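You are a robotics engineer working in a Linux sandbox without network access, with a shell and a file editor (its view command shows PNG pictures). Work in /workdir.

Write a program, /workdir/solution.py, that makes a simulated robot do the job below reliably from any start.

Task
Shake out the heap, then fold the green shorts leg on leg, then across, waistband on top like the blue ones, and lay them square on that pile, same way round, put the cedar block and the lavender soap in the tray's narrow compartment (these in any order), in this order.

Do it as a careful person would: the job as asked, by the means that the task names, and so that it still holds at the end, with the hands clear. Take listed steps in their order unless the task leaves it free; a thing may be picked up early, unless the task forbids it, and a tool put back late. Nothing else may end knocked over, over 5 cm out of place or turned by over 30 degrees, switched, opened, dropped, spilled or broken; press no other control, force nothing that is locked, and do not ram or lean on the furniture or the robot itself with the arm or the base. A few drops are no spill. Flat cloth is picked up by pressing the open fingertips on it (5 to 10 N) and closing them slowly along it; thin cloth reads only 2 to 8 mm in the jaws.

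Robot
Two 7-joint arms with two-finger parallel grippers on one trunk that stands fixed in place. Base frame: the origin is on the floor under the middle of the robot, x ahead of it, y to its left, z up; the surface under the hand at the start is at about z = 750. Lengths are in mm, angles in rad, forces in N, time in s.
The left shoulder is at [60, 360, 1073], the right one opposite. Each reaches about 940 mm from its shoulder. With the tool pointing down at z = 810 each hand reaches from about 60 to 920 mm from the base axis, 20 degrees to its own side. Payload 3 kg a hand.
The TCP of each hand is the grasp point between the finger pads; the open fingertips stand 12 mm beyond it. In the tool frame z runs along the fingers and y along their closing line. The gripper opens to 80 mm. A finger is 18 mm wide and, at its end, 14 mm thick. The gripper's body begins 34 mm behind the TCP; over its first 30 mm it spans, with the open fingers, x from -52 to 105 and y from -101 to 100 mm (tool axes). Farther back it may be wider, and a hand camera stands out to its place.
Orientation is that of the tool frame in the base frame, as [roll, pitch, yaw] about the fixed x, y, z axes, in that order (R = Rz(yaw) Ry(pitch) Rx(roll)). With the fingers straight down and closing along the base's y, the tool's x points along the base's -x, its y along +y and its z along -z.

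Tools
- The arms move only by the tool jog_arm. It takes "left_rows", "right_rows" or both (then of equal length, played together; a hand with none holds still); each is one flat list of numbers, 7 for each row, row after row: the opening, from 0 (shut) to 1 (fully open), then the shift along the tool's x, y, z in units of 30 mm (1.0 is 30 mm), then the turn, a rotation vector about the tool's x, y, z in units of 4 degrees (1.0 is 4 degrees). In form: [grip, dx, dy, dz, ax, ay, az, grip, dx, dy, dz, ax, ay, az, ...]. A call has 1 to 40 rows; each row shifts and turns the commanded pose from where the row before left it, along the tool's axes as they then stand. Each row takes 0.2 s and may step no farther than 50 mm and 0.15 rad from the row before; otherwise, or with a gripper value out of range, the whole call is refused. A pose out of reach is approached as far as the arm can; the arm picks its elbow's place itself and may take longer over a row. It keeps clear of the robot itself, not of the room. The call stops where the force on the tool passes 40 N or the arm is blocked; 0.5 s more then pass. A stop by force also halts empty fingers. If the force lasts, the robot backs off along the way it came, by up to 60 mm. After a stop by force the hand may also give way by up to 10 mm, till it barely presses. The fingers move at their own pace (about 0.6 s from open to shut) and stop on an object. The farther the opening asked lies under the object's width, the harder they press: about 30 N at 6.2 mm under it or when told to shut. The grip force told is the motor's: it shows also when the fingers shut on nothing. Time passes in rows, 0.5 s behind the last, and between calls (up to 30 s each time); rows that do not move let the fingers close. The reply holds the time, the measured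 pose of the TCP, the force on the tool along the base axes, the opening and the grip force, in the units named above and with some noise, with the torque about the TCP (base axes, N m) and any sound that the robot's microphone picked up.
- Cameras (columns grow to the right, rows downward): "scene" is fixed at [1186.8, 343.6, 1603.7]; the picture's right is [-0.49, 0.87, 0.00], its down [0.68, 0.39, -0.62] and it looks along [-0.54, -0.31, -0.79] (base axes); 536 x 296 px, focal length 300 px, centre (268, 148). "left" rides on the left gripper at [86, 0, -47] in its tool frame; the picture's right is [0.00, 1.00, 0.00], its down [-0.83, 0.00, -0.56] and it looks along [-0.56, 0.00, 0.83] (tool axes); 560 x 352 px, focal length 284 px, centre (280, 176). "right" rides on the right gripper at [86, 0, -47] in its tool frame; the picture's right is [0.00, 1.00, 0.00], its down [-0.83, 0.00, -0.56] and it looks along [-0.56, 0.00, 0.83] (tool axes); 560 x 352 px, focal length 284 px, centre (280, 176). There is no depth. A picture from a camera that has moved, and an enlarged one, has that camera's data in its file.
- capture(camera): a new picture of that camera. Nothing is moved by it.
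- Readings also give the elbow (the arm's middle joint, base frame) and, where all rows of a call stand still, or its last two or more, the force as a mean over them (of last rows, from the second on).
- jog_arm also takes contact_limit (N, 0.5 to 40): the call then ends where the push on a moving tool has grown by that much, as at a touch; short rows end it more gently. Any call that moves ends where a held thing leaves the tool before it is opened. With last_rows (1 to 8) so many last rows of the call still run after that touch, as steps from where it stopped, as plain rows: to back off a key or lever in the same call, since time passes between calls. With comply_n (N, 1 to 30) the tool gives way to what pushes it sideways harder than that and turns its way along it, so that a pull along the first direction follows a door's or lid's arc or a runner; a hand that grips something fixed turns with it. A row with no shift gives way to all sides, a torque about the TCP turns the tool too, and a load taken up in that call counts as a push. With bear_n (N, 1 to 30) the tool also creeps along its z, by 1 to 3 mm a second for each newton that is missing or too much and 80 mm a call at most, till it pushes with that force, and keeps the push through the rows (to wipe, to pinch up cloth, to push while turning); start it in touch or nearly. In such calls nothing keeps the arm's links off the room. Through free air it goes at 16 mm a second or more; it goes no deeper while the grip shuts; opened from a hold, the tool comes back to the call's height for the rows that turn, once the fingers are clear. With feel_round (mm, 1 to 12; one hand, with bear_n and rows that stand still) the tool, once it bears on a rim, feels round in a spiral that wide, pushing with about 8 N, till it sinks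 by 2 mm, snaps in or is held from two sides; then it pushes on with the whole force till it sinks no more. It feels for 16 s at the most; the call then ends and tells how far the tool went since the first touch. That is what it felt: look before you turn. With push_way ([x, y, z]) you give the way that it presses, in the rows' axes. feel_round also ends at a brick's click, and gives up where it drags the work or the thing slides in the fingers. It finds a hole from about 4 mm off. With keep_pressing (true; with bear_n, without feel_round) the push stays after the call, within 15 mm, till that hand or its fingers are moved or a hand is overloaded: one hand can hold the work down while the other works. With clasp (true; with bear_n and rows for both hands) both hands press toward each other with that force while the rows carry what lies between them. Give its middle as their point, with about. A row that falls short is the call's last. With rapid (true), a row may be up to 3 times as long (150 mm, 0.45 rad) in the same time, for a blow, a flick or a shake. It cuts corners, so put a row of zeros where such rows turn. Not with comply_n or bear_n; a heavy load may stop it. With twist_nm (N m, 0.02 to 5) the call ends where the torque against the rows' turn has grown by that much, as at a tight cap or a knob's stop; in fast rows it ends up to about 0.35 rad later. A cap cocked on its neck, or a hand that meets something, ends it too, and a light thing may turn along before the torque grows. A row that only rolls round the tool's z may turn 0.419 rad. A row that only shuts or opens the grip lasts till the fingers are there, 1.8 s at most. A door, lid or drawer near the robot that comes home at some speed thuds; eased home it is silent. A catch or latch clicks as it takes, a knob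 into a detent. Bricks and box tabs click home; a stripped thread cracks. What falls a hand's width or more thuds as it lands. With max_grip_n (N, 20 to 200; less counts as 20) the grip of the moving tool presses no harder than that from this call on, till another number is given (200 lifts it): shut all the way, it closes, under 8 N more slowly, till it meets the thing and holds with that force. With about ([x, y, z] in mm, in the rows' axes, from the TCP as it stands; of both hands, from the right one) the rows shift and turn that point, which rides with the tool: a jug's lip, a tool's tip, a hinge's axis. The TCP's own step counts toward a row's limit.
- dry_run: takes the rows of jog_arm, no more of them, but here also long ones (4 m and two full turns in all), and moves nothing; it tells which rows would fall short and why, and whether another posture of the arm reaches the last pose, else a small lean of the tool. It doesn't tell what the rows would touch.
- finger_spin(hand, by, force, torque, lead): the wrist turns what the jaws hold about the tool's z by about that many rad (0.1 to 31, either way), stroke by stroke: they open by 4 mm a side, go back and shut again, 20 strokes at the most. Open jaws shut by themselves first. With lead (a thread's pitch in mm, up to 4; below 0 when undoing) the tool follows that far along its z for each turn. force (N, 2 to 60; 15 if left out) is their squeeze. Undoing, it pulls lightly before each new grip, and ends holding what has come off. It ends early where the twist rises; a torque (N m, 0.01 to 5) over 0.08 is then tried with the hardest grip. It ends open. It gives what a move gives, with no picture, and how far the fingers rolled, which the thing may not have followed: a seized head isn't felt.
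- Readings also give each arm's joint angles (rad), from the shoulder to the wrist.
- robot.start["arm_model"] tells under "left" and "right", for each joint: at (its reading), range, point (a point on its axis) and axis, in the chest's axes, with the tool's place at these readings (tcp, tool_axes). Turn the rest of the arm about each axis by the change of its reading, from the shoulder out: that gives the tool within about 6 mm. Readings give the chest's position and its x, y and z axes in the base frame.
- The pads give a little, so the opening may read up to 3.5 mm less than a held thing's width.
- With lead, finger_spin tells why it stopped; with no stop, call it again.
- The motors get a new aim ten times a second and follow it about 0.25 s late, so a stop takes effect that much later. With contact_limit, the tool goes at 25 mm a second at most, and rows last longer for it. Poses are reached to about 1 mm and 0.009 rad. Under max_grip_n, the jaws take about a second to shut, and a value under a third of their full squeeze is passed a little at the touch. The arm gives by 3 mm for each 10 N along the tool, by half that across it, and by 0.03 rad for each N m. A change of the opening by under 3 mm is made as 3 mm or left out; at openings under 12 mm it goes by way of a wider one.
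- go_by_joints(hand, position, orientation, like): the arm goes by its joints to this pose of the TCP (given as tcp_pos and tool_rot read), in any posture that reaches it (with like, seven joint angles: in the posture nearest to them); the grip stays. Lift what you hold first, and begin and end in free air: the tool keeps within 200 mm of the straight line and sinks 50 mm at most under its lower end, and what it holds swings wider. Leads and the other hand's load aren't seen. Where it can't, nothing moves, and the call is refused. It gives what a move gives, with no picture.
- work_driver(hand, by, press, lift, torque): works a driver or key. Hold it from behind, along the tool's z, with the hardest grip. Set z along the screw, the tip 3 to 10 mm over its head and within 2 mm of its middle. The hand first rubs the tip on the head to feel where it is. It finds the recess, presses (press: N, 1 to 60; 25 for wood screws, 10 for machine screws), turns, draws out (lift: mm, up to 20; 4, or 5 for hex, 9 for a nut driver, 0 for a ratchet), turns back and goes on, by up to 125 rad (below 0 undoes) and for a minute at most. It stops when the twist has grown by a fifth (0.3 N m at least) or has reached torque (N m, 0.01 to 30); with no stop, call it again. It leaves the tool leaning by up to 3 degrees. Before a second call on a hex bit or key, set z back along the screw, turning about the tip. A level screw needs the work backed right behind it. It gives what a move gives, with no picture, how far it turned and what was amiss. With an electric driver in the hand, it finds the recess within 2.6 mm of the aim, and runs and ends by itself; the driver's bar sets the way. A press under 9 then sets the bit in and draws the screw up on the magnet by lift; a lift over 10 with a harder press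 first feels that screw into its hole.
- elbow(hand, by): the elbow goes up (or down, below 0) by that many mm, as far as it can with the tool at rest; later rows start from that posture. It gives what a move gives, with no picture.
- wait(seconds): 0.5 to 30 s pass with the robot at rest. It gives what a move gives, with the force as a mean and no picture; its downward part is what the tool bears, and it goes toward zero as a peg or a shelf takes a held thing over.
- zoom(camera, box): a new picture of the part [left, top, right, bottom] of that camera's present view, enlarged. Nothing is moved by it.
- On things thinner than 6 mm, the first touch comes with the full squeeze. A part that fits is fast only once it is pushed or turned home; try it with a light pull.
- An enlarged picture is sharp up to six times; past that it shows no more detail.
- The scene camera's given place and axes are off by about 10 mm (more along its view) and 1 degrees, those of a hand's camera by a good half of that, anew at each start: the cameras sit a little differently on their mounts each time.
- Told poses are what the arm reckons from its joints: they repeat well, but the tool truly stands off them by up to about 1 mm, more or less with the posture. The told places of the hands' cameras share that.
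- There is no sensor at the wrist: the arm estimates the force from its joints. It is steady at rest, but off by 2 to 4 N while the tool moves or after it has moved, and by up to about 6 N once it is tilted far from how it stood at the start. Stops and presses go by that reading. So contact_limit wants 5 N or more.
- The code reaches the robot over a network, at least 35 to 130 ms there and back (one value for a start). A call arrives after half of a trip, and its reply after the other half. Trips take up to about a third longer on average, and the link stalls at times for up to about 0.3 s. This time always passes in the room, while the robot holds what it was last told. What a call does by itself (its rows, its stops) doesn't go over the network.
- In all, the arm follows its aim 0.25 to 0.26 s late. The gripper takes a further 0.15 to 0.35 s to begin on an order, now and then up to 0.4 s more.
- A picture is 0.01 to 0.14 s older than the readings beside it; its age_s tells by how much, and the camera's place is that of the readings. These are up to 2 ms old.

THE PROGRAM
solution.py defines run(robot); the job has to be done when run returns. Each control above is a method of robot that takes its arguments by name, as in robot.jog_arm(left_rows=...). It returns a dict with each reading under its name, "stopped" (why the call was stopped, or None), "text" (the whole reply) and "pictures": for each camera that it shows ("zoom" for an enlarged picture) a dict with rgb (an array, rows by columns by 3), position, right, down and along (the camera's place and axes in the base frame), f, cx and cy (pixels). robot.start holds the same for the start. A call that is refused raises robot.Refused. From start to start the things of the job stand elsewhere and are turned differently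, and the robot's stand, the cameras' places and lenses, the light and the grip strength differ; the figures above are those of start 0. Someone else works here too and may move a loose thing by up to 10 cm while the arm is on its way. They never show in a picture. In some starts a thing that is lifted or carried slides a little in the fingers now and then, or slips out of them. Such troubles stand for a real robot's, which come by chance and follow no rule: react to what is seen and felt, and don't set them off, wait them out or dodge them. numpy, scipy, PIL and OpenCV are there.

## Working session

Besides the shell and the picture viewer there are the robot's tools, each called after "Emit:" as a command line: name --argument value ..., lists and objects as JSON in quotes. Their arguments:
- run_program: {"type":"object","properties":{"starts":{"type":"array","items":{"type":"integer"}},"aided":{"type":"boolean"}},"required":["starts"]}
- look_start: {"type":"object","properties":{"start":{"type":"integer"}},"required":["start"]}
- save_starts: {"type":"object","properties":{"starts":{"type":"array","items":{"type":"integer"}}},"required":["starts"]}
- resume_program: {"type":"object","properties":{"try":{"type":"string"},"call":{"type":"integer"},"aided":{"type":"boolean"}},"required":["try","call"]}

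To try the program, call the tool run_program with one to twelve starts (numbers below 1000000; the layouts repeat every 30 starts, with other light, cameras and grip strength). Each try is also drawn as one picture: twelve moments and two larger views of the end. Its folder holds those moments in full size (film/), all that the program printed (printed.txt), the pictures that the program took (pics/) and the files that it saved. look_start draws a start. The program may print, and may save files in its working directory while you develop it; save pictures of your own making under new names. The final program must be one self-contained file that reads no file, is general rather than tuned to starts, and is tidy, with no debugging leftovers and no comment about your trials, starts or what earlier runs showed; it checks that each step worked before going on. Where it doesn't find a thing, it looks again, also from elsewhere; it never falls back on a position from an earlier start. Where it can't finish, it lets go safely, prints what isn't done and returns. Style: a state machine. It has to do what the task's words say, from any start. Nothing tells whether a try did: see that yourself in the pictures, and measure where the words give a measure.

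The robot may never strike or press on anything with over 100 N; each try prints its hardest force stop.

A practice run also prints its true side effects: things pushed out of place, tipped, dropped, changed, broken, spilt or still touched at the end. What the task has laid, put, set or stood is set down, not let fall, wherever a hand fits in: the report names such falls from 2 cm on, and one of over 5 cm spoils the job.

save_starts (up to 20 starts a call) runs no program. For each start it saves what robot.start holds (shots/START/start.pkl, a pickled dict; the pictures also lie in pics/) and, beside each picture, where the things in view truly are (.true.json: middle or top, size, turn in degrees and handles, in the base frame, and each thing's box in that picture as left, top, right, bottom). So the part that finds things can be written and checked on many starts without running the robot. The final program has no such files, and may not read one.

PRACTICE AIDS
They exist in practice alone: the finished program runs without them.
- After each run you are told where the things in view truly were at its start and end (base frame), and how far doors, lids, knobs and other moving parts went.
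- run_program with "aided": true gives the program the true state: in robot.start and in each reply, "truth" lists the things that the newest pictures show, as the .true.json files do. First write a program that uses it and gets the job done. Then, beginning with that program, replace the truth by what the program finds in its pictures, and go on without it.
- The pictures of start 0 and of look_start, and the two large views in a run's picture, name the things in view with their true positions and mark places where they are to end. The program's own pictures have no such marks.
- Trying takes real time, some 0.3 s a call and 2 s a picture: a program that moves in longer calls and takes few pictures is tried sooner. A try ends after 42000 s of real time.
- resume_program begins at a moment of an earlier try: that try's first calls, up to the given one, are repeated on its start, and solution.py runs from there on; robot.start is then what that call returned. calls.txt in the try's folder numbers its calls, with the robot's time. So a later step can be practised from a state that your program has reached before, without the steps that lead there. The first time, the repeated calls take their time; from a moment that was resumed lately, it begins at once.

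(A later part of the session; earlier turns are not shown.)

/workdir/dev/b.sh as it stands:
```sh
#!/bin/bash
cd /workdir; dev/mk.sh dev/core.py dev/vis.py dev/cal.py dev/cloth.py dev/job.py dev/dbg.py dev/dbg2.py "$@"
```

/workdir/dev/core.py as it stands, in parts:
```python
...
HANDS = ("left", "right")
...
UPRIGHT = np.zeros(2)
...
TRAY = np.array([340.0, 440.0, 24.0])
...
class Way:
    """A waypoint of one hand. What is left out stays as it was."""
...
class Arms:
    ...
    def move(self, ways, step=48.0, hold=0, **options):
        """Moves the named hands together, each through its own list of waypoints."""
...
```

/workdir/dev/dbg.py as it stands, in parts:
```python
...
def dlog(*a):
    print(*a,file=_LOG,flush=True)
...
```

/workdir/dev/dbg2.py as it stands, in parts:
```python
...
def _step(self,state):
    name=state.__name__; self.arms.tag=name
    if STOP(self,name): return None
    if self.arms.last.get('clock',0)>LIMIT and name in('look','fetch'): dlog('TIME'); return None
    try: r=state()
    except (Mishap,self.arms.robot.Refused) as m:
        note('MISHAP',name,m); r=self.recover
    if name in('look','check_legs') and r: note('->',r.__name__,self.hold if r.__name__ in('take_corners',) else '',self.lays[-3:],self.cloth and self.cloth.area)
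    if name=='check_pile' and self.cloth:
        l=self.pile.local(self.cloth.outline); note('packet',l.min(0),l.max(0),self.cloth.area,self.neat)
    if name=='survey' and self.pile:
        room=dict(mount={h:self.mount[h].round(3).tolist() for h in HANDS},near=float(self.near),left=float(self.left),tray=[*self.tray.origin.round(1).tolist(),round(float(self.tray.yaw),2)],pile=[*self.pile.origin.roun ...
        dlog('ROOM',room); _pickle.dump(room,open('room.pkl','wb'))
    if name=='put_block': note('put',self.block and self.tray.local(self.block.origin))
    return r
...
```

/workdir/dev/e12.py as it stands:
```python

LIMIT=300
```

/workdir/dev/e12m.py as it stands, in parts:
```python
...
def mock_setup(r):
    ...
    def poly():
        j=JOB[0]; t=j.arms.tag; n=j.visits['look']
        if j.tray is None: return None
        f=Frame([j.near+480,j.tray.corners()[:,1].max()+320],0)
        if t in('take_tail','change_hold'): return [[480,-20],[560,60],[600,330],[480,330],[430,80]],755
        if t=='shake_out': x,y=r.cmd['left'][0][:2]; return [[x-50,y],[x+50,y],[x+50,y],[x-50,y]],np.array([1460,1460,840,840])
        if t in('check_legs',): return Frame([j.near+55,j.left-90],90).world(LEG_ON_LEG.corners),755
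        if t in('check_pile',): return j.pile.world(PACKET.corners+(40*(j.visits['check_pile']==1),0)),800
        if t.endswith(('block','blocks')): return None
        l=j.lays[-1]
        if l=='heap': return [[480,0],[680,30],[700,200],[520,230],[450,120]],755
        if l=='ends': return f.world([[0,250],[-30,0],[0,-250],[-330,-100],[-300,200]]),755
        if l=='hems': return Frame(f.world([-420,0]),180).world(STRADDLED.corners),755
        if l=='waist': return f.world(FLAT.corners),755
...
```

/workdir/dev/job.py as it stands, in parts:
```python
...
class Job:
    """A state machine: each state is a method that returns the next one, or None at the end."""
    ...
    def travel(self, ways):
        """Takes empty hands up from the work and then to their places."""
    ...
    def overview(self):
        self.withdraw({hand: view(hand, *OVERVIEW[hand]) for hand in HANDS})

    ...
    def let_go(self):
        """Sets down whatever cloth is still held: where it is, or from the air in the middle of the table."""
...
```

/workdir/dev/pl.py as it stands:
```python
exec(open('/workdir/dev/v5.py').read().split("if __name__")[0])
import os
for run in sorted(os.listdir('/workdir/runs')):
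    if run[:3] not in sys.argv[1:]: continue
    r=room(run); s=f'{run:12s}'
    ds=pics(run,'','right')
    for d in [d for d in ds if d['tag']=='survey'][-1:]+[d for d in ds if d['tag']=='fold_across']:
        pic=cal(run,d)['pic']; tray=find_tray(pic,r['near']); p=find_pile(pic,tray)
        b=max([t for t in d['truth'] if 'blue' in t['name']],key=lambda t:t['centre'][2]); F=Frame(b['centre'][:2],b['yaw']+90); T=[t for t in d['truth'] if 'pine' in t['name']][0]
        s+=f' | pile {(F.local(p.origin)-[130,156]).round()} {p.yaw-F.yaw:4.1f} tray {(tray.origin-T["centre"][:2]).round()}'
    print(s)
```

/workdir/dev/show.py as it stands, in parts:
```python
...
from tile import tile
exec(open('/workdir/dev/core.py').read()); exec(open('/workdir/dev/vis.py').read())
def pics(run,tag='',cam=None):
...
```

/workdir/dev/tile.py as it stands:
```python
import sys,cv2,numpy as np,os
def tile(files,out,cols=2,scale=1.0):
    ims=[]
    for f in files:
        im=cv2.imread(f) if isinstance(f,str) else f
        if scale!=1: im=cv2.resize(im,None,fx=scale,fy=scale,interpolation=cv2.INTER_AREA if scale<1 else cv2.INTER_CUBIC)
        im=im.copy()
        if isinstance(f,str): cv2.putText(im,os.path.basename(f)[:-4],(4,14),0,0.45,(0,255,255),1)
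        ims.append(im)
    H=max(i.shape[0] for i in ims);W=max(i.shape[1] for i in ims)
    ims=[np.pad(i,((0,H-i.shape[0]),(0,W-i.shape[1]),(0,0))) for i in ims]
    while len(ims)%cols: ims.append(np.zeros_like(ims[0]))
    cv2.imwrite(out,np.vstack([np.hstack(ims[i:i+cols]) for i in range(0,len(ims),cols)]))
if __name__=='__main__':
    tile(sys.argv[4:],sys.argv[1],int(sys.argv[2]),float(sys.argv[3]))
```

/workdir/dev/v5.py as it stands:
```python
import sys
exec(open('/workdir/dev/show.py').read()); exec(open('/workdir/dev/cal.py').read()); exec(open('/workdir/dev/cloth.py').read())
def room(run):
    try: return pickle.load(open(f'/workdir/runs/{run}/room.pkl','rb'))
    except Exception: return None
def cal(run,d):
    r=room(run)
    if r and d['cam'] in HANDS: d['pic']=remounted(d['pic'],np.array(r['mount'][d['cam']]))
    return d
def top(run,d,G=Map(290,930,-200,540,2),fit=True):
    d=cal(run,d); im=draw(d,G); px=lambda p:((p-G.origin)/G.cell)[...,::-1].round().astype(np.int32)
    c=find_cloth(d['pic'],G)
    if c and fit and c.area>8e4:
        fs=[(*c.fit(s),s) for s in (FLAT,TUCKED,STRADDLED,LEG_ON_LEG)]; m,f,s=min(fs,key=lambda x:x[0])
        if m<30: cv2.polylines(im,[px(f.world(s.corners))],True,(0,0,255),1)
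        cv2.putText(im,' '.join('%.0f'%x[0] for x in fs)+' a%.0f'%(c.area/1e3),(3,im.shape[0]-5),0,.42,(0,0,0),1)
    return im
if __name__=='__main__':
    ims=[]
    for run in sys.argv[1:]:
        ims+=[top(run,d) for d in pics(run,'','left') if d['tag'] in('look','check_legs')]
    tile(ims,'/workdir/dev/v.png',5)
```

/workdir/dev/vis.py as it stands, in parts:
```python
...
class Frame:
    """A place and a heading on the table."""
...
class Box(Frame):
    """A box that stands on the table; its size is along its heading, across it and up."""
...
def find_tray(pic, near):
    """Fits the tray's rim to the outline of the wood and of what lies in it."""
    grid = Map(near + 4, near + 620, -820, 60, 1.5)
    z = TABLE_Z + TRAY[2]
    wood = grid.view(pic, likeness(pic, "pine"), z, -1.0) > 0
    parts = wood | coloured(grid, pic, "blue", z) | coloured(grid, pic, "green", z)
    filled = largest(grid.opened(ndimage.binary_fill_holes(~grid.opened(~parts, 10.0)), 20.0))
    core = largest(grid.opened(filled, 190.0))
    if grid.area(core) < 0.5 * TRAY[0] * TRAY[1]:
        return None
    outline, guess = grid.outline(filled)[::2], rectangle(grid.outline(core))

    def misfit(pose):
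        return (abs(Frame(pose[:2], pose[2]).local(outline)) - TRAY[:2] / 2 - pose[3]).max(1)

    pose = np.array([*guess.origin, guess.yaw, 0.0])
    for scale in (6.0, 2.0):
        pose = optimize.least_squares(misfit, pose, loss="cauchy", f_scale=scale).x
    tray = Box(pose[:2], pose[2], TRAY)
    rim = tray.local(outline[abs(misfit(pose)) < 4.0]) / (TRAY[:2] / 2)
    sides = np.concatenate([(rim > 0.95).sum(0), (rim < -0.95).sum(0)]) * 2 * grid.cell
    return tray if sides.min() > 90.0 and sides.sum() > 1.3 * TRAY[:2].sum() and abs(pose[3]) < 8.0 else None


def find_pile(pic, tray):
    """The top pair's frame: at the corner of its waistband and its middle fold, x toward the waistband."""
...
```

View /workdir/dev/v.png

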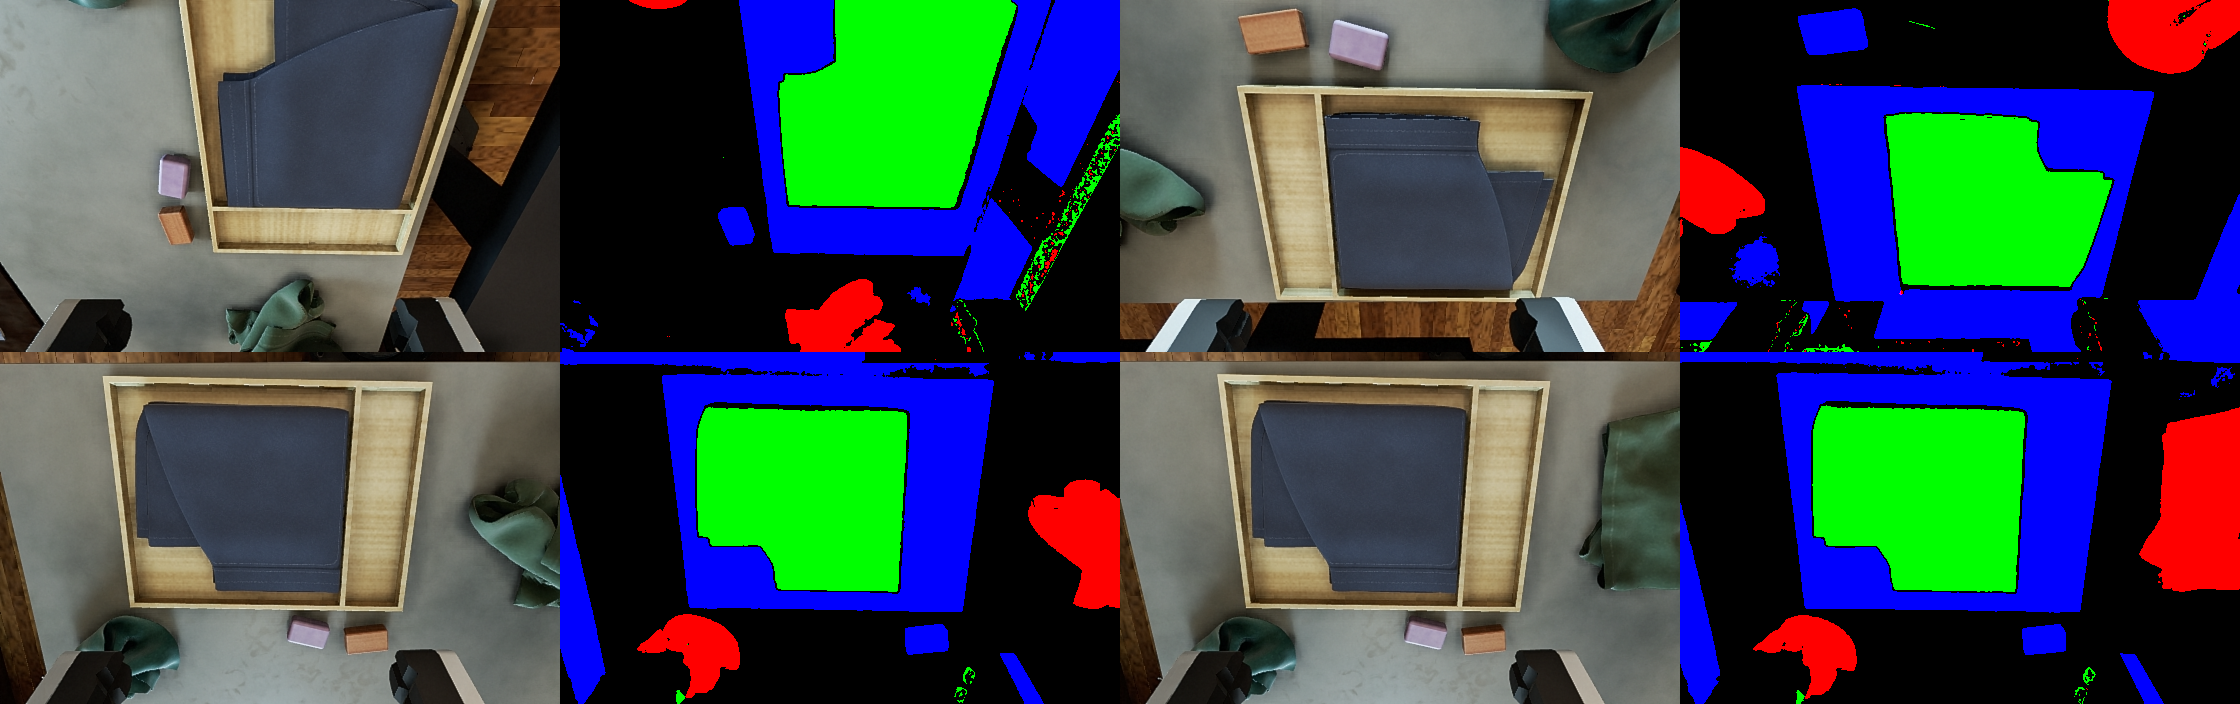

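```bash
cd /workdir && python3 - <<'E'
import re
s=open('dev/vis.py').read()
s=s.replace("return tray if sides.min() > 90.0 and sides.sum() > 1.3 * TRAY[:2].sum() and abs(pose[3]) < 8.0 else None","return tray if np.sort(sides)[1] > 150.0 and sides.sum() > 1.2 * TRAY[:2].sum() and abs(pose[3]) < 8.0 else None")
open('dev/vis.py','w').write(s)
s=open('dev/pl.py').read()
s=s.replace("tray=find_tray(pic,r['near']); p=find_pile(pic,tray)","tray=find_tray(pic,r['near']); p=tray and find_pile(pic,tray)\n        if not p: s+=' | NONE'; continue")
open('dev/pl.py','w').write(s)
E
head -3 dev/show.py; python3 dev/pl.py 021 022
```

```text
import sys,pickle,glob,os;sys.path.insert(0,'/workdir/dev')
from tile import tile
exec(open('/workdir/dev/core.py').read()); exec(open('/workdir/dev/vis.py').read())
021_start0   | pile [-2. -3.] -0.6 tray [-2. -1.] | pile [-2. -3.] -0.4 tray [-2. -1.]
021_start11  | pile [ 4. -2.] -0.8 tray [ 1. -0.] | pile [ 4. -3.] -0.9 tray [ 1. -0.]
021_start13  | pile [ 3. -2.] -1.0 tray [ 1. -0.] | pile [ 3. -2.] -1.0 tray [ 1. -0.]
021_start15  | pile [ 1. -3.] -1.3 tray [1. 2.] | pile [ 0. -3.] -0.9 tray [1. 2.]
021_start16  | pile [ 1. -1.] -1.0 tray [0. 1.]
021_start17  | pile [ 2. -4.] -1.3 tray [-0. -2.] | pile [ 2. -4.] -1.3 tray [-0. -2.]
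021_start18  | pile [ 2. -4.] -1.3 tray [-1. -1.] | pile [ 1. -4.] -1.3 tray [-1. -1.]
021_start19  | pile [ 1. -3.] -1.0 tray [-1. -1.] | pile [ 0. -3.] -0.8 tray [-1. -1.]
021_start20  | pile [ 3. -1.] -0.6 tray [0. 0.] | pile [ 3. -2.] -1.0 tray [ 0. -0.]
021_start3   | pile [ 3. -3.] -1.6 tray [0. 1.] | pile [ 3. -3.] -1.6 tray [0. 1.]
021_start6   | pile [ 4. -2.] -1.0 tray [-0.  0.]
021_start9   | pile [ 1. -1.] -0.6 tray [0. 0.] | pile [ 2. -0.] -0.7 tray [0. 1.]
022_start10  | pile [ 4. -3.] -1.0 tray [ 0. -1.] | pile [ 4. -3.] -1.0 tray [ 0. -1.]
022_start21  | pile [-0. -2.] -0.6 tray [-1. -2.] | pile [-0. -2.] -0.6 tray [-1. -2.]
022_start22  | pile [ 1. -3.] -0.8 tray [ 0. -1.] | pile [ 1. -2.] -0.7 tray [ 0. -1.]
022_start23  | pile [ 2. -1.] -0.7 tray [ 0. -0.]
022_start24  | pile [ 2. -4.] -0.8 tray [ 0. -1.] | pile [ 2. -4.] -1.0 tray [-0. -0.]
022_start25  | pile [ 3. -3.] -1.3 tray [ 1. -0.]
022_start26  | pile [-1. -5.] -1.3 tray [-1. -2.]
022_start27  | pile [ 1. -5.] -1.7 tray [-1.  0.] | pile [ 1. -5.] -1.7 tray [-1.  0.]
022_start28  | pile [ 2. -1.] -0.3 tray [-0. -0.]
022_start4   | pile [ 2. -4.] -1.2 tray [ 0. -0.] | pile [ 2. -4.] -1.0 tray [ 0. -0.]
022_start7   | pile [ 2. -3.] -1.0 tray [-0. -0.] | pile [ 2. -2.] -1.0 tray [-1. -0.]
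022_start8   | pile [ 2. -3.] -0.9 tray [ 0. -0.] | pile [ 3. -3.] -1.0 tray [ 0. -0.]
```

```bash
cd /workdir && python3 - <<'E'
s=open('dev/e12m.py').read()
s=s.replace("if t in('check_legs',): return","if t=='check_legs' or j.lays[-1]=='legs' and t=='look': return")
open('dev/e12m.py','w').write(s)
s=open('dev/dbg2.py').read()
s=s.replace("    name=state.__name__; self.arms.tag=name\n","    name=state.__name__; self.arms.tag='check_legs' if name=='look' and self.lays[-1]=='legs' else name\n")
open('dev/dbg2.py','w').write(s)
E
sed -n 393,405p dev/job.py; cat dev/b.sh dev/mk.sh dev/d.sh; dev/b.sh dev/e12m.py; NEAR=-40 python3 dev/mock.py 1 | grep -v WRIST | tail -20; grep -- '->\|MISHAP\|packet' /tmp/mock/log.txt; tail -2 /tmp/mock/log.txt
```

```text
    def lift_heap(self):
        """Takes the heap by one of its tips."""
        tips = self.cloth.tips() + [self.cloth.corner(direction(a)) for a in (90, 45, 0, 135, -45, 180, -90)]
        tips.sort(key=lambda c: sum(np.linalg.norm(c.tip - old) < 30.0 for old in self.missed))
        for corner in tips:
            pinch = self.pinch_corner("left", corner)
            if pinch:
                self.missed.append(corner.tip)
                self.pinch({"left": pinch})
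                self.shakes = 0
                return self.shake_out
        return self.fetch

#!/bin/bash
cd /workdir; dev/mk.sh dev/core.py dev/vis.py dev/cal.py dev/cloth.py dev/job.py dev/dbg.py dev/dbg2.py "$@"
#!/bin/bash
cd /workdir; cat "$@" > solution.py; python3 -m py_compile solution.py
#!/bin/bash
t=$1; shift
for s in "$@"; do echo "== $s: $(grep -h '# ->\|MISHAP\|# length\|# packet\|OFF\|# fit' /workdir/runs/${t}_start$s/log.txt | sed -E 's/ *# //; s/fit (..)[A-Z_]* ([0-9]+)\.?[0-9]* \[.*\] (-?[0-9]+).*/\1\2@\3/; s/-> ([a-z_]+) ([a-z]*) .*/>\1 \2;/; s/take_corners //; s/length ([0-9]+).*/len\1/; s/OFF.*/OFF/' | tr '\n' ' ')"; done
The job is done.
clock 414.39999999999986 calls 247
  # -> lift_heap  ['heap'] 45748.0
  # -> take_corners hems ['heap', 'heap', 'ends'] 122924.0
  # -> take_corners waist ['heap', 'ends', 'hems'] 179444.0
  # -> fold_legs  ['ends', 'hems', 'waist'] 219480.0
  # -> check_legs  ['waist', 'creased', 'legs'] 110352.0
  # -> fold_across  ['waist', 'creased', 'legs'] 110352.0
  # packet [-227.5 -282.5] [35.  -0.5] 67110.75 False
  # -> lift_heap  ['legs', 'heap', 'heap'] 45672.0
  # -> take_corners hems ['heap', 'heap', 'ends'] 122940.0
  # -> take_corners waist ['heap', 'ends', 'hems'] 179396.0
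  # -> fold_legs  ['ends', 'hems', 'waist'] 219476.0
  # -> check_legs  ['waist', 'creased', 'legs'] 110336.0
  # -> fold_across  ['waist', 'creased', 'legs'] 110336.0
  # packet [-266.5 -282.5] [-4.  -0.5] 67061.25 True
[246] capture right check_blocks
[247 414.4s 15r] check_blocks L(453 190 1264) g80.0 f(0 0 0) R(534 -340 1126) g80.0 f(0 0 0) | 530 158 751 / 550 50 751 / 561 39 783 / 470 115 752 / 610 37 807 0.22 854.0 
```

```bash
cd /workdir && cat dev/e13.py; grep -n 'OFF\|MISHAP\|joints' runs/022_start25/log.txt | head -30 | cut -c1-220
```

```text
def run(robot):
    job=Job(robot); A=job.arms; job.near=340.; A.tag='dry'
    def J(t): dlog('  %',t,A.last['clock'],*[np.round(A.last[h+'_joint angles'],1) for h in HANDS])
    job.overview(); J('first')
    for i in range(5):
        job.travel({'left':Way(np.array([600,200,950.]),20.,UPRIGHT)})
        A.move({"left":Way(np.array([490,-10,1460.]),-90.,UPRIGHT),"right":view("right",*SIDE_VIEW)},step=75.)
        A.move({"left":[Way(np.array([490,-10,1300.])),Way(np.array([560,362,1100.]))],"right":[Way(),view("right",*TAIL_VIEW)]})
        job.travel({'right':Way(np.array([550,60,950.]),70.,UPRIGHT)})
        both=lambda *ps:{h:[Way(np.array([340+x,190+240*SIDE[h],750.+z]),-135.*SIDE[h],UPRIGHT) for x,z in ps] for h in HANDS}
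        A.move(both((190,590),(-60,580),(-55,200),(80,200),(458,200))); J('laid')
        job.travel({h:view(h,*OVERVIEW[h]) for h in HANDS}); J('over')
        if i!=2: job.unwind(); J('unwound')
12:  % joints capture [ 0.2 -0.3  0.2  1.8  0.1  1.8  0.3] [ 0.2 -0.  -0.2  1.9  0.   1.6  0. ]
48:  % joints capture [ 0.7 -0.2 -0.3  1.8  0.   1.8  0.4] [ 0.1 -0.  -0.1  1.9  0.   1.6  0. ]
70:  % joints go_by_joints [ 0.6 -0.2 -0.2  1.8  0.   1.8  0.4] [-0.  -0.   0.1  1.9  0.   1.6  0. ]
72:  % joints capture [ 0.6 -0.2 -0.2  1.8  0.   1.8  0.4] [-0.  -0.   0.1  1.9  0.   1.6  0. ]
86:  # OFF {'left': (array([ 193.,   -9., -327.]), 0.143, array([-0.16,  0.42,  0.23,  1.66, -0.11,  1.08,  0.71])), 'right': (array([ -22.,  247., -340.]), 2.422, array([ 0.09,  1.21,  1.38,  1.46, -1.43,  1.01, -3.64])
87:  # MISHAP spread a move was stopped
89:  # OFF {'left': (array([ 46., 115., 235.]), 0.003, array([-0.16,  0.38,  0.24,  1.58, -0.09,  1.2 ,  0.7 ])), 'right': (array([ 46., 115., 186.]), 0.479, array([ 0.07,  1.32,  1.53,  1.44, -1.56,  1.15, -3.64]))}
92:  # OFF {'left': (array([ 234.,  123., -170.]), 0.556, array([-0.16,  0.26,  0.26,  1.67, -0.06,  1.26,  0.64])), 'right': (array([ -25.,  624., -108.]), 1.22, array([ 0.07,  1.34,  1.55,  1.45, -1.58,  1.16, -3.64]))
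93:  % joints capture [-0.2  0.3  0.3  1.7 -0.1  1.3  0.6] [ 0.1  1.3  1.6  1.4 -1.6  1.2 -3.6]
100:  # OFF {'left': (array([ 259.,  389., -527.]), 1.937, array([-0.23,  0.59,  0.23,  1.6 , -0.15,  0.97,  0.39])), 'right': (array([ 31., 594.,  23.]), 2.555, array([ 0.06,  1.31,  1.52,  1.46, -1.55,  1.14, -3.64]))}
101:  # MISHAP shake_out a move was stopped
104:  # OFF {'right': (array([ -10.,  712., -126.]), 2.663, array([ 0.06,  1.3 ,  1.53,  1.45, -1.54,  1.14, -3.64]))}
106:  # OFF {'left': (array([ -0.,  -0., 401.]), 0.003, array([-0.02, -0.08,  0.31,  1.74,  0.02,  1.47,  0.64]))}
109:  # OFF {'left': (array([119.,   5., -33.]), 0.418, array([-0.02, -0.08,  0.31,  1.74,  0.02,  1.47,  0.64])), 'right': (array([ -26.,  610., -101.]), 1.212, array([ 0.02,  1.31,  1.55,  1.51, -1.56,  1.16, -3.64]))}
110:  % joints capture [-0.  -0.1  0.3  1.7  0.   1.5  0.6] [ 0.   1.3  1.6  1.5 -1.6  1.2 -3.6]
114:  # OFF {'left': (array([-79.,  72., 394.]), 2.137, array([-0.02, -0.08,  0.31,  1.74,  0.02,  1.47,  0.64]))}
115:  # MISHAP lift_heap a hand did not get over the cloth
118:  # OFF {'left': (array([  52., -235.,   89.]), 1.916, array([-0.02, -0.08,  0.31,  1.72,  0.02,  1.49,  0.64])), 'right': (array([ -12.,  698., -118.]), 2.653, array([ 0.02,  1.3 ,  1.56,  1.5 , -1.55,  1.16, -3.64]
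120:  # OFF {'left': (array([119.,   5., -25.]), 0.418, array([-0.02, -0.08,  0.31,  1.72,  0.02,  1.49,  0.64])), 'right': (array([-26., 608., -93.]), 1.212, array([ 0.02,  1.3 ,  1.56,  1.5 , -1.55,  1.16, -3.64]))}
121:  % joints capture [-0.  -0.1  0.3  1.7  0.   1.5  0.6] [ 0.   1.3  1.6  1.5 -1.5  1.2 -3.6]
125:  # OFF {'left': (array([-117.,   25.,  402.]), 0.537, array([-0.02, -0.08,  0.31,  1.72,  0.02,  1.49,  0.64]))}
126:  # MISHAP lift_heap a hand did not get over the cloth
129:  # OFF {'left': (array([  51., -232.,   96.]), 1.89, array([-0.02, -0.08,  0.31,  1.7 ,  0.02,  1.51,  0.61])), 'right': (array([ -12.,  698., -109.]), 2.653, array([ 0.02,  1.32,  1.6 ,  1.5 , -1.57,  1.2 , -3.65])
131:  # OFF {'left': (array([114.,   8., -18.]), 0.382, array([-0.02, -0.08,  0.31,  1.7 ,  0.03,  1.52,  0.6 ])), 'right': (array([-28., 597., -84.]), 1.21, array([-0.02,  1.31,  1.6 ,  1.54, -1.56,  1.2 , -3.64]))}
132:  % joints capture [-0.  -0.1  0.3  1.7  0.   1.5  0.6] [-0.   1.3  1.6  1.5 -1.6  1.2 -3.6]
136:  # OFF {'left': (array([-64., -52., 410.]), 1.376, array([-0.02, -0.08,  0.31,  1.7 ,  0.03,  1.52,  0.6 ]))}
137:  # MISHAP lift_heap a hand did not get over the cloth
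140:  # OFF {'left': (array([  46., -228.,  103.]), 1.848, array([-0.02, -0.08,  0.3 ,  1.69,  0.03,  1.54,  0.56])), 'right': (array([ -13.,  687., -102.]), 2.654, array([-0.02,  1.31,  1.61,  1.54, -1.55,  1.21, -3.65]
142:  # OFF {'left': (array([113.,  12., -11.]), 0.356, array([-0.02, -0.08,  0.3 ,  1.69,  0.03,  1.54,  0.56])), 'right': (array([-27., 596., -78.]), 1.21, array([-0.02,  1.31,  1.61,  1.54, -1.55,  1.21, -3.65]))}
143:  % joints capture [-0.  -0.1  0.3  1.7  0.   1.5  0.6] [-0.   1.3  1.6  1.5 -1.6  1.2 -3.6]
```

```bash
cd /workdir && sed -n 78,88p runs/022_start25/log.txt | cut -c1-260; cat > dev/e15.py <<'E'

def run(robot):
    job=Job(robot); A=job.arms; job.near=340.; job.left=502.; A.tag='dry'
    job.tray=Box([540,-360],0,TRAY); job.pile=Frame([680,-245],0)
    def J(t): dlog('  %',t,A.last['clock'],*[np.round(A.last[h+'_joint angles'],1) for h in HANDS])
    job.overview(); J('first')
    for yaw,pos in ((-100.,[510,285,1000.]),(260.,[510,285,1000.]),(200,[480,330,950.])):
        job.travel({'left':Way(np.array([760,430,1000.]),0.,UPRIGHT),'right':Way(np.array([510,100,1000.]),90.,UPRIGHT)}); J('pre')
        r=A.move({'right':Way(np.array(pos),yaw,UPRIGHT)}); J(('stuck?',r))
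        r=A.move({'right':Way(np.array([530,0,1340.]),135.,UPRIGHT),'left':Way(np.array([530,440,1340.]),-135.,UPRIGHT)},step=60.); J(('spread',r))
        job.let_go(); J('let go')
        job.overview(); J('over')
E
dev/b.sh dev/e15.py
```

```text
[61 138.3s 1831r] take_corners L(825 402 916) g76.0 f(1 -1 -2) R(451 370 920) g76.0 f(-0 1 0) | 778 -73 759 / 331 68 668 / 487 418 756 / 842 342 760 / 666 380 753 0.72 788.0 
[62] capture left take_corners
[63] capture right take_corners
  # aim [846.  340.6] [842.9 340.4] [493.  416.9] [486.4 415.2]
[64 141.0s 1834r] take_corners L(821 328 837) g76.0 f(1 -0 1) R(496 389 844) g76.0 f(-1 2 0) | 778 -73 759 / 331 68 668 / 487 418 756 / 842 342 760 / 666 380 753 0.72 788.0 
[65 142.4s 1837r] take_corners L(821 327 774) g76.0 f(0 0 1) R(491 383 779) g76.0 f(0 1 0) | 778 -73 759 / 331 68 668 / 487 418 756 / 842 342 760 / 666 380 753 0.72 788.0 
[66 150.2s 1972r] take_corners L(822 328 766) g3.7 f(-2 1 7) R(500 394 768) g2.8 f(0 -0 9) | 778 -73 759 / 333 68 668 / 502 411 755 / 842 343 768 / 667 376 753 0.71 793.0 
[67 152.6s 2022r] spread L(725 333 1013) g3.5 f(1 -2 -2) R(510 285 1000) g2.8 f(-0 1 -1) | 815 85 772 / 319 124 701 / 507 292 979 / 744 350 1015 / 606 379 920 0.48 1027.0 right hand out of reach, approached as far as the arm can: row 6 (row 6: joint 7 at its e
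  # OFF {'left': (array([ 193.,   -9., -327.]), 0.143, array([-0.16,  0.42,  0.23,  1.66, -0.11,  1.08,  0.71])), 'right': (array([ -22.,  247., -340.]), 2.422, array([ 0.09,  1.21,  1.38,  1.46, -1.43,  1.01, -3.64]))}
  # MISHAP spread a move was stopped
[68 153.5s 2041r] let_go L(726 334 1065) g3.5 f(0 -2 -0) R(510 285 1016) g2.8 f(1 0 -0) | 803 134 760 / 316 151 740 / 507 292 996 / 745 351 1067 / 609 381 969 0.41 1078.0 right hand out of reach, approached as far as the arm can: row 1 (row 1: joint 7 at its e
```

Emit:
run_program --starts '[25]' --aided true

```text
start 25: the program ran to its end; ended at 64 s after 28 calls; force stops 0; side effects: none; picture: runs/023_start25/film.png
truly, at the start (base frame, mm): green shorts middle [586.0, 105.0, 781.0], its own corners (two of the hem, then the upper outer ends) [[633.0, 90.0, 751.0], [623.0, 212.0, 751.0], [514.0, 225.0, 755.0], [488.0, 66.0, 752.0]], the middle of its top edge [561.0, 175.0, 751.0], 19% lying open; cedar block middle [770.0, -147.0, 761.0], turned -107.0 degrees; tray's narrow compartment top [550.0, -181.0, 756.0], turned -90.0 degrees; lavender soap middle [766.0, -262.0, 762.0], turned -97.0 degrees; folded blue shorts middle [551.0, -395.0, 780.0], turned -89.0 degrees; pine linen tray middle [550.0, -350.0, 762.0], turned -90.0 degrees; folded blue shorts middle [535.0, -407.0, 764.0], turned -91.0 degrees
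truly, at the end (base frame, mm): green shorts middle [586.0, 105.0, 781.0], its own corners (two of the hem, then the upper outer ends) [[633.0, 90.0, 751.0], [623.0, 212.0, 751.0], [514.0, 225.0, 755.0], [488.0, 66.0, 752.0]], the middle of its top edge [561.0, 175.0, 751.0], 19% lying open; cedar block middle [770.0, -147.0, 761.0], turned -107.0 degrees; tray's narrow compartment top [550.0, -181.0, 756.0], turned -90.0 degrees; lavender soap middle [766.0, -262.0, 762.0], turned -97.0 degrees; folded blue shorts middle [551.0, -395.0, 780.0], turned -89.0 degrees; folded blue shorts middle [535.0, -407.0, 764.0], turned -91.0 degrees; pine linen tray middle [550.0, -350.0, 762.0], turned -90.0 degrees
```

```bash
cd /workdir && cut -c1-130,200-420 runs/023_start25/log.txt
```

```text
[1 1.9s 2r] dry L(452 190 1265) g80.0 f(1 0 0) R(534 -340 1126) g80.0 f(1 -0 -0) | 633 90 751 / 623 212 751 / 514 225 755 / 488 66
  % first 1.9 [ 0.2 -0.3  0.2  1.8  0.1  1.8  0.3] [ 0.1 -0.  -0.1  1.9  0.   1.6  0. ]
[2 4.5s 3r] dry L(760 431 1001) g80.0 f(0 0 -1) R(510 98 1001) g80.0 f(-1 0 0) | 633 90 751 / 623 212 751 / 514 225 755 / 488 66 7
  % pre 4.5 [-0.1  0.5 -0.   1.5  0.   1.1 -0.1] [ 0.5  0.4  0.3  1.8 -0.1  1.  -0.7]
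[3 10.9s 8r] dry L(760 431 1002) g80.0 f(1 -1 0) R(510 271 1000) g80.0 f(0 -1 1) | 633 90 751 / 623 212 751 / 514 225 755 / 488 66far as the arm can: row 23 (row 23: joint 7 at its end (1 is at the shoulder); short by 6.0 mm and 0.105 rad)
  # OFF {'right': (array([  0., -14.,  -0.]), 0.244, array([ 1.53,  1.31, -1.5 ,  0.96,  1.34,  1.62,  2.08]))}
  % ('stuck?', False) 10.9 [-0.1  0.5 -0.   1.5  0.   1.1 -0.1] [ 1.5  1.3 -1.5  1.   1.3  1.6  2.1]
[4 12.8s 10r] dry L(735 431 1038) g80.0 f(-0 -2 2) R(509 270 1002) g80.0 f(-0 -2 1) | 633 90 751 / 623 212 751 / 514 225 755 / 488as far as the arm can: row 1 (row 1: joint 7 at its end (1 is at the shoulder); short by 46.0 mm and 0.262 rad)
  # OFF {'right': (array([ -21.,  270., -338.]), 2.414, array([ 1.53,  1.46, -1.76,  0.96,  1.6 ,  1.75,  2.07])), 'left': (array(01,  1.15, -0.36]))}
  % ('spread', False) 12.8 [-0.1  0.4  0.   1.6 -0.   1.1 -0.4] [ 1.5  1.5 -1.8  1.   1.6  1.8  2.1]
[5 14.2s 11r] dry L(735 430 1046) g60.0 f(1 -1 0) R(508 270 1006) g60.0 f(0 1 1) | 633 90 751 / 623 212 751 / 514 225 755 / 488 66far as the arm can: row 1 (row 1: joint 7 at its end (1 is at the shoulder); short by 4.0 mm and 0.0 rad)
[6 15.1s 12r] dry L(715 431 1055) g60.0 f(0 -1 -0) R(507 265 1007) g60.0 f(2 0 1) | 633 90 751 / 623 212 751 / 514 225 755 / 488 6 far as the arm can: row 1 (row 1: joint 7 at its end (1 is at the shoulder); short by 60.0 mm and 0.279 rad)
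  # OFF {'left': (array([195.,   1., -95.]), 1.188, array([-0.13,  0.35,  0.03,  1.64, -0.01,  1.16, -0.48])), 'right': (array([ -1.76,  2.07]))}
[7 16.0s 12r] dry L(715 431 1055) g60.0 f(0 -1 -1) R(507 265 1007) g60.0 f(2 0 0) | 633 90 751 / 623 212 751 / 514 225 755 / 488 6
[8 17.4s 14r] dry L(715 430 1055) g60.0 f(0 -1 -1) R(507 265 1007) g60.0 f(-0 -0 1) | 633 90 751 / 623 212 751 / 514 225 755 / 488
[9 18.2s 14r] dry L(715 430 1055) g60.0 f(0 -1 -1) R(507 265 1007) g60.0 f(-0 -0 1) | 633 90 751 / 623 212 751 / 514 225 755 / 488
  % joints go_by_joints [ 1.2 -0.8 -1.1  2.1 -0.7  1.5 -1.2] [ 1.5  1.5 -1.8  1.   1.6  1.8  1.5]
[10 21.3s 17r] dry L(520 430 1149) g60.0 f(1 0 1) R(508 265 1007) g60.0 f(-0 0 -0) | 633 90 751 / 623 212 751 / 514 225 755 / 488 
  % joints go_by_joints [ 1.2 -0.8 -1.1  2.1 -0.7  1.5 -1.2] [ 1.2 -0.8 -1.1  2.1 -0.7  1.5 -1.2]
[11 25.8s 21r] dry L(520 430 1150) g60.0 f(0 0 2) R(520 -430 1150) g60.0 f(1 1 1) | 633 90 751 / 623 212 751 / 514 225 755 / 488 6
  % joints go_by_joints [ 1.2 -0.8 -1.1  2.1 -0.7  1.5 -1.2] [ 1.2 -0.8 -1.1  2.1 -0.7  1.5 -1.2]
[12 26.7s 21r] dry L(520 430 1150) g60.0 f(0 0 -0) R(520 -430 1150) g60.0 f(1 -0 -1) | 633 90 751 / 623 212 751 / 514 225 755 / 48
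  % joints go_by_joints [ 1.2 -0.8 -1.1  2.1 -0.7  1.5 -1.2] [ 1.2 -0.8 -1.1  2.1 -0.6  1.5 -1.2]
[13 27.6s 22r] dry L(520 430 1149) g60.0 f(-1 -1 -1) R(520 -430 1150) g60.0 f(1 -0 -0) | 633 90 751 / 623 212 751 / 514 225 755 / 
  % let go 27.6 [ 1.2 -0.8 -1.1  2.1 -0.7  1.5 -1.2] [ 1.2 -0.8 -1.1  2.1 -0.6  1.5 -1.2]
[14 29.7s 24r] dry L(452 189 1264) g80.0 f(1 2 -0) R(535 -341 1125) g80.0 f(1 -0 -0) | 633 90 751 / 623 212 751 / 514 225 755 / 48
  % joints go_by_joints [ 0.6 -0.3 -0.2  1.8  0.   1.8  0.4] [ 1.2 -0.1 -1.2  1.9 -0.   1.6  0.1]
[15 31.3s 25r] dry L(452 190 1264) g80.0 f(-1 1 1) R(535 -340 1125) g80.0 f(1 1 0) | 633 90 751 / 623 212 751 / 514 225 755 / 488 
  % joints go_by_joints [ 0.6 -0.3 -0.2  1.8  0.   1.8  0.4] [ 0.5 -0.  -0.5  1.9  0.   1.6  0. ]
[16 34.1s 27r] dry L(452 190 1264) g80.0 f(1 0 1) R(534 -340 1126) g80.0 f(1 0 1) | 633 90 751 / 623 212 751 / 514 225 755 / 488 6
  % over 34.1 [ 0.6 -0.3 -0.2  1.8  0.   1.8  0.4] [ 0.5 -0.  -0.5  1.9  0.   1.6  0. ]
[17 36.1s 29r] dry L(760 432 999) g80.0 f(1 0 0) R(508 100 1000) g80.0 f(1 2 -2) | 633 90 751 / 623 212 751 / 514 225 755 / 488 66
  % pre 36.1 [ 0.2  0.6 -0.4  1.5  0.2  1.1 -0.2] [ 0.9  0.4 -0.1  1.8  0.   1.  -0.8]
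[18 40.3s 32r] dry L(760 430 1000) g80.0 f(2 -1 0) R(508 244 1000) g80.0 f(2 -1 -0) | 633 90 751 / 623 212 751 / 514 225 755 / 488as far as the arm can: row 18 (row 18: the arm would meet the other arm; short by 7.0 mm and 0.122 rad)
  # OFF {'right': (array([ -2., -41.,   0.]), 0.661, array([ 0.74,  0.76,  0.29,  1.14, -0.2 ,  1.27, -2.86]))}
  % ('stuck?', False) 40.3 [ 0.2  0.6 -0.4  1.5  0.2  1.1 -0.2] [ 0.7  0.8  0.3  1.1 -0.2  1.3 -2.9]
[19 42.7s 34r] dry L(529 441 1340) g80.0 f(-0 -0 0) R(528 -1 1341) g80.0 f(0 1 1) | 633 90 751 / 623 212 751 / 514 225 755 / 488 6
  % ('spread', True) 42.7 [ 0.2 -0.2 -0.3  1.6 -0.1  1.7 -2.5] [ 0.6  0.2  0.1  1.  -0.   1.8 -1.7]
[20 44.0s 35r] dry L(530 440 1348) g60.0 f(1 -1 0) R(528 0 1348) g60.0 f(2 -0 -0) | 633 90 751 / 623 212 751 / 514 225 755 / 488 6
[21 46.6s 37r] dry L(520 431 1151) g60.0 f(1 -0 -2) R(518 -429 1150) g60.0 f(0 -1 -0) | 633 90 751 / 623 212 751 / 514 225 755 / 4
  % let go 46.6 [ 0.1 -0.3 -0.3  2.2 -0.1  1.3 -1.6] [ 0.2 -0.3 -0.3  2.2 -0.1  1.3 -1.6]
[22 49.2s 39r] dry L(453 190 1265) g80.0 f(-0 -1 -1) R(533 -340 1126) g80.0 f(2 1 0) | 633 90 751 / 623 212 751 / 514 225 755 / 48
  % over 49.2 [ 0.1 -0.2  0.2  1.8  0.1  1.8  0.3] [ 0.2 -0.  -0.1  1.9  0.   1.6  0. ]
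[23 51.0s 41r] dry L(760 430 1003) g80.0 f(-0 -1 2) R(508 100 1001) g80.0 f(0 1 0) | 633 90 751 / 623 212 751 / 514 225 755 / 488 
  % pre 51.0 [-0.1  0.5  0.   1.5  0.   1.1 -0.1] [ 0.6  0.4  0.3  1.8 -0.1  1.  -0.7]
[24 54.8s 44r] dry L(760 430 1001) g80.0 f(1 0 0) R(480 330 949) g80.0 f(-0 -0 1) | 633 90 751 / 623 212 751 / 514 225 755 / 488 6
  % ('stuck?', True) 54.8 [-0.1  0.5  0.   1.5 -0.   1.1 -0.1] [ 0.7  1.   0.5  1.  -0.5  1.1 -2.3]
[25 57.3s 46r] dry L(529 441 1341) g80.0 f(2 0 1) R(528 0 1339) g80.0 f(0 1 -1) | 633 90 751 / 623 212 751 / 514 225 755 / 488 66 
  % ('spread', True) 57.3 [-0.2 -0.2  0.1  1.6  0.   1.7 -2.5] [ 0.4  0.3  0.4  1.  -0.1  1.8 -1.6]
[26 58.6s 47r] dry L(530 441 1349) g60.0 f(2 -1 -1) R(528 -0 1347) g60.0 f(-0 -1 1) | 633 90 751 / 623 212 751 / 514 225 755 / 488
[27 61.1s 49r] dry L(520 430 1151) g60.0 f(0 -1 -0) R(520 -429 1151) g60.0 f(0 -2 -1) | 633 90 751 / 623 212 751 / 514 225 755 / 4
  % let go 61.1 [-0.3 -0.3  0.1  2.2  0.   1.3 -1.8] [-0.1 -0.3 -0.1  2.2 -0.   1.2 -1.7]
[28 63.7s 51r] dry L(453 191 1265) g80.0 f(2 0 0) R(533 -340 1126) g80.0 f(1 0 0) | 633 90 751 / 623 212 751 / 514 225 755 / 488 6
  % over 63.7 [-0.4 -0.3  0.6  1.8  0.2  1.8  0.2] [-0.1 -0.   0.2  1.9  0.   1.6  0. ]
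```

```bash
cd /workdir && echo "
LIMIT=480" > dev/e12.py && dev/b.sh dev/e12.py
```

```text
(no output)
```

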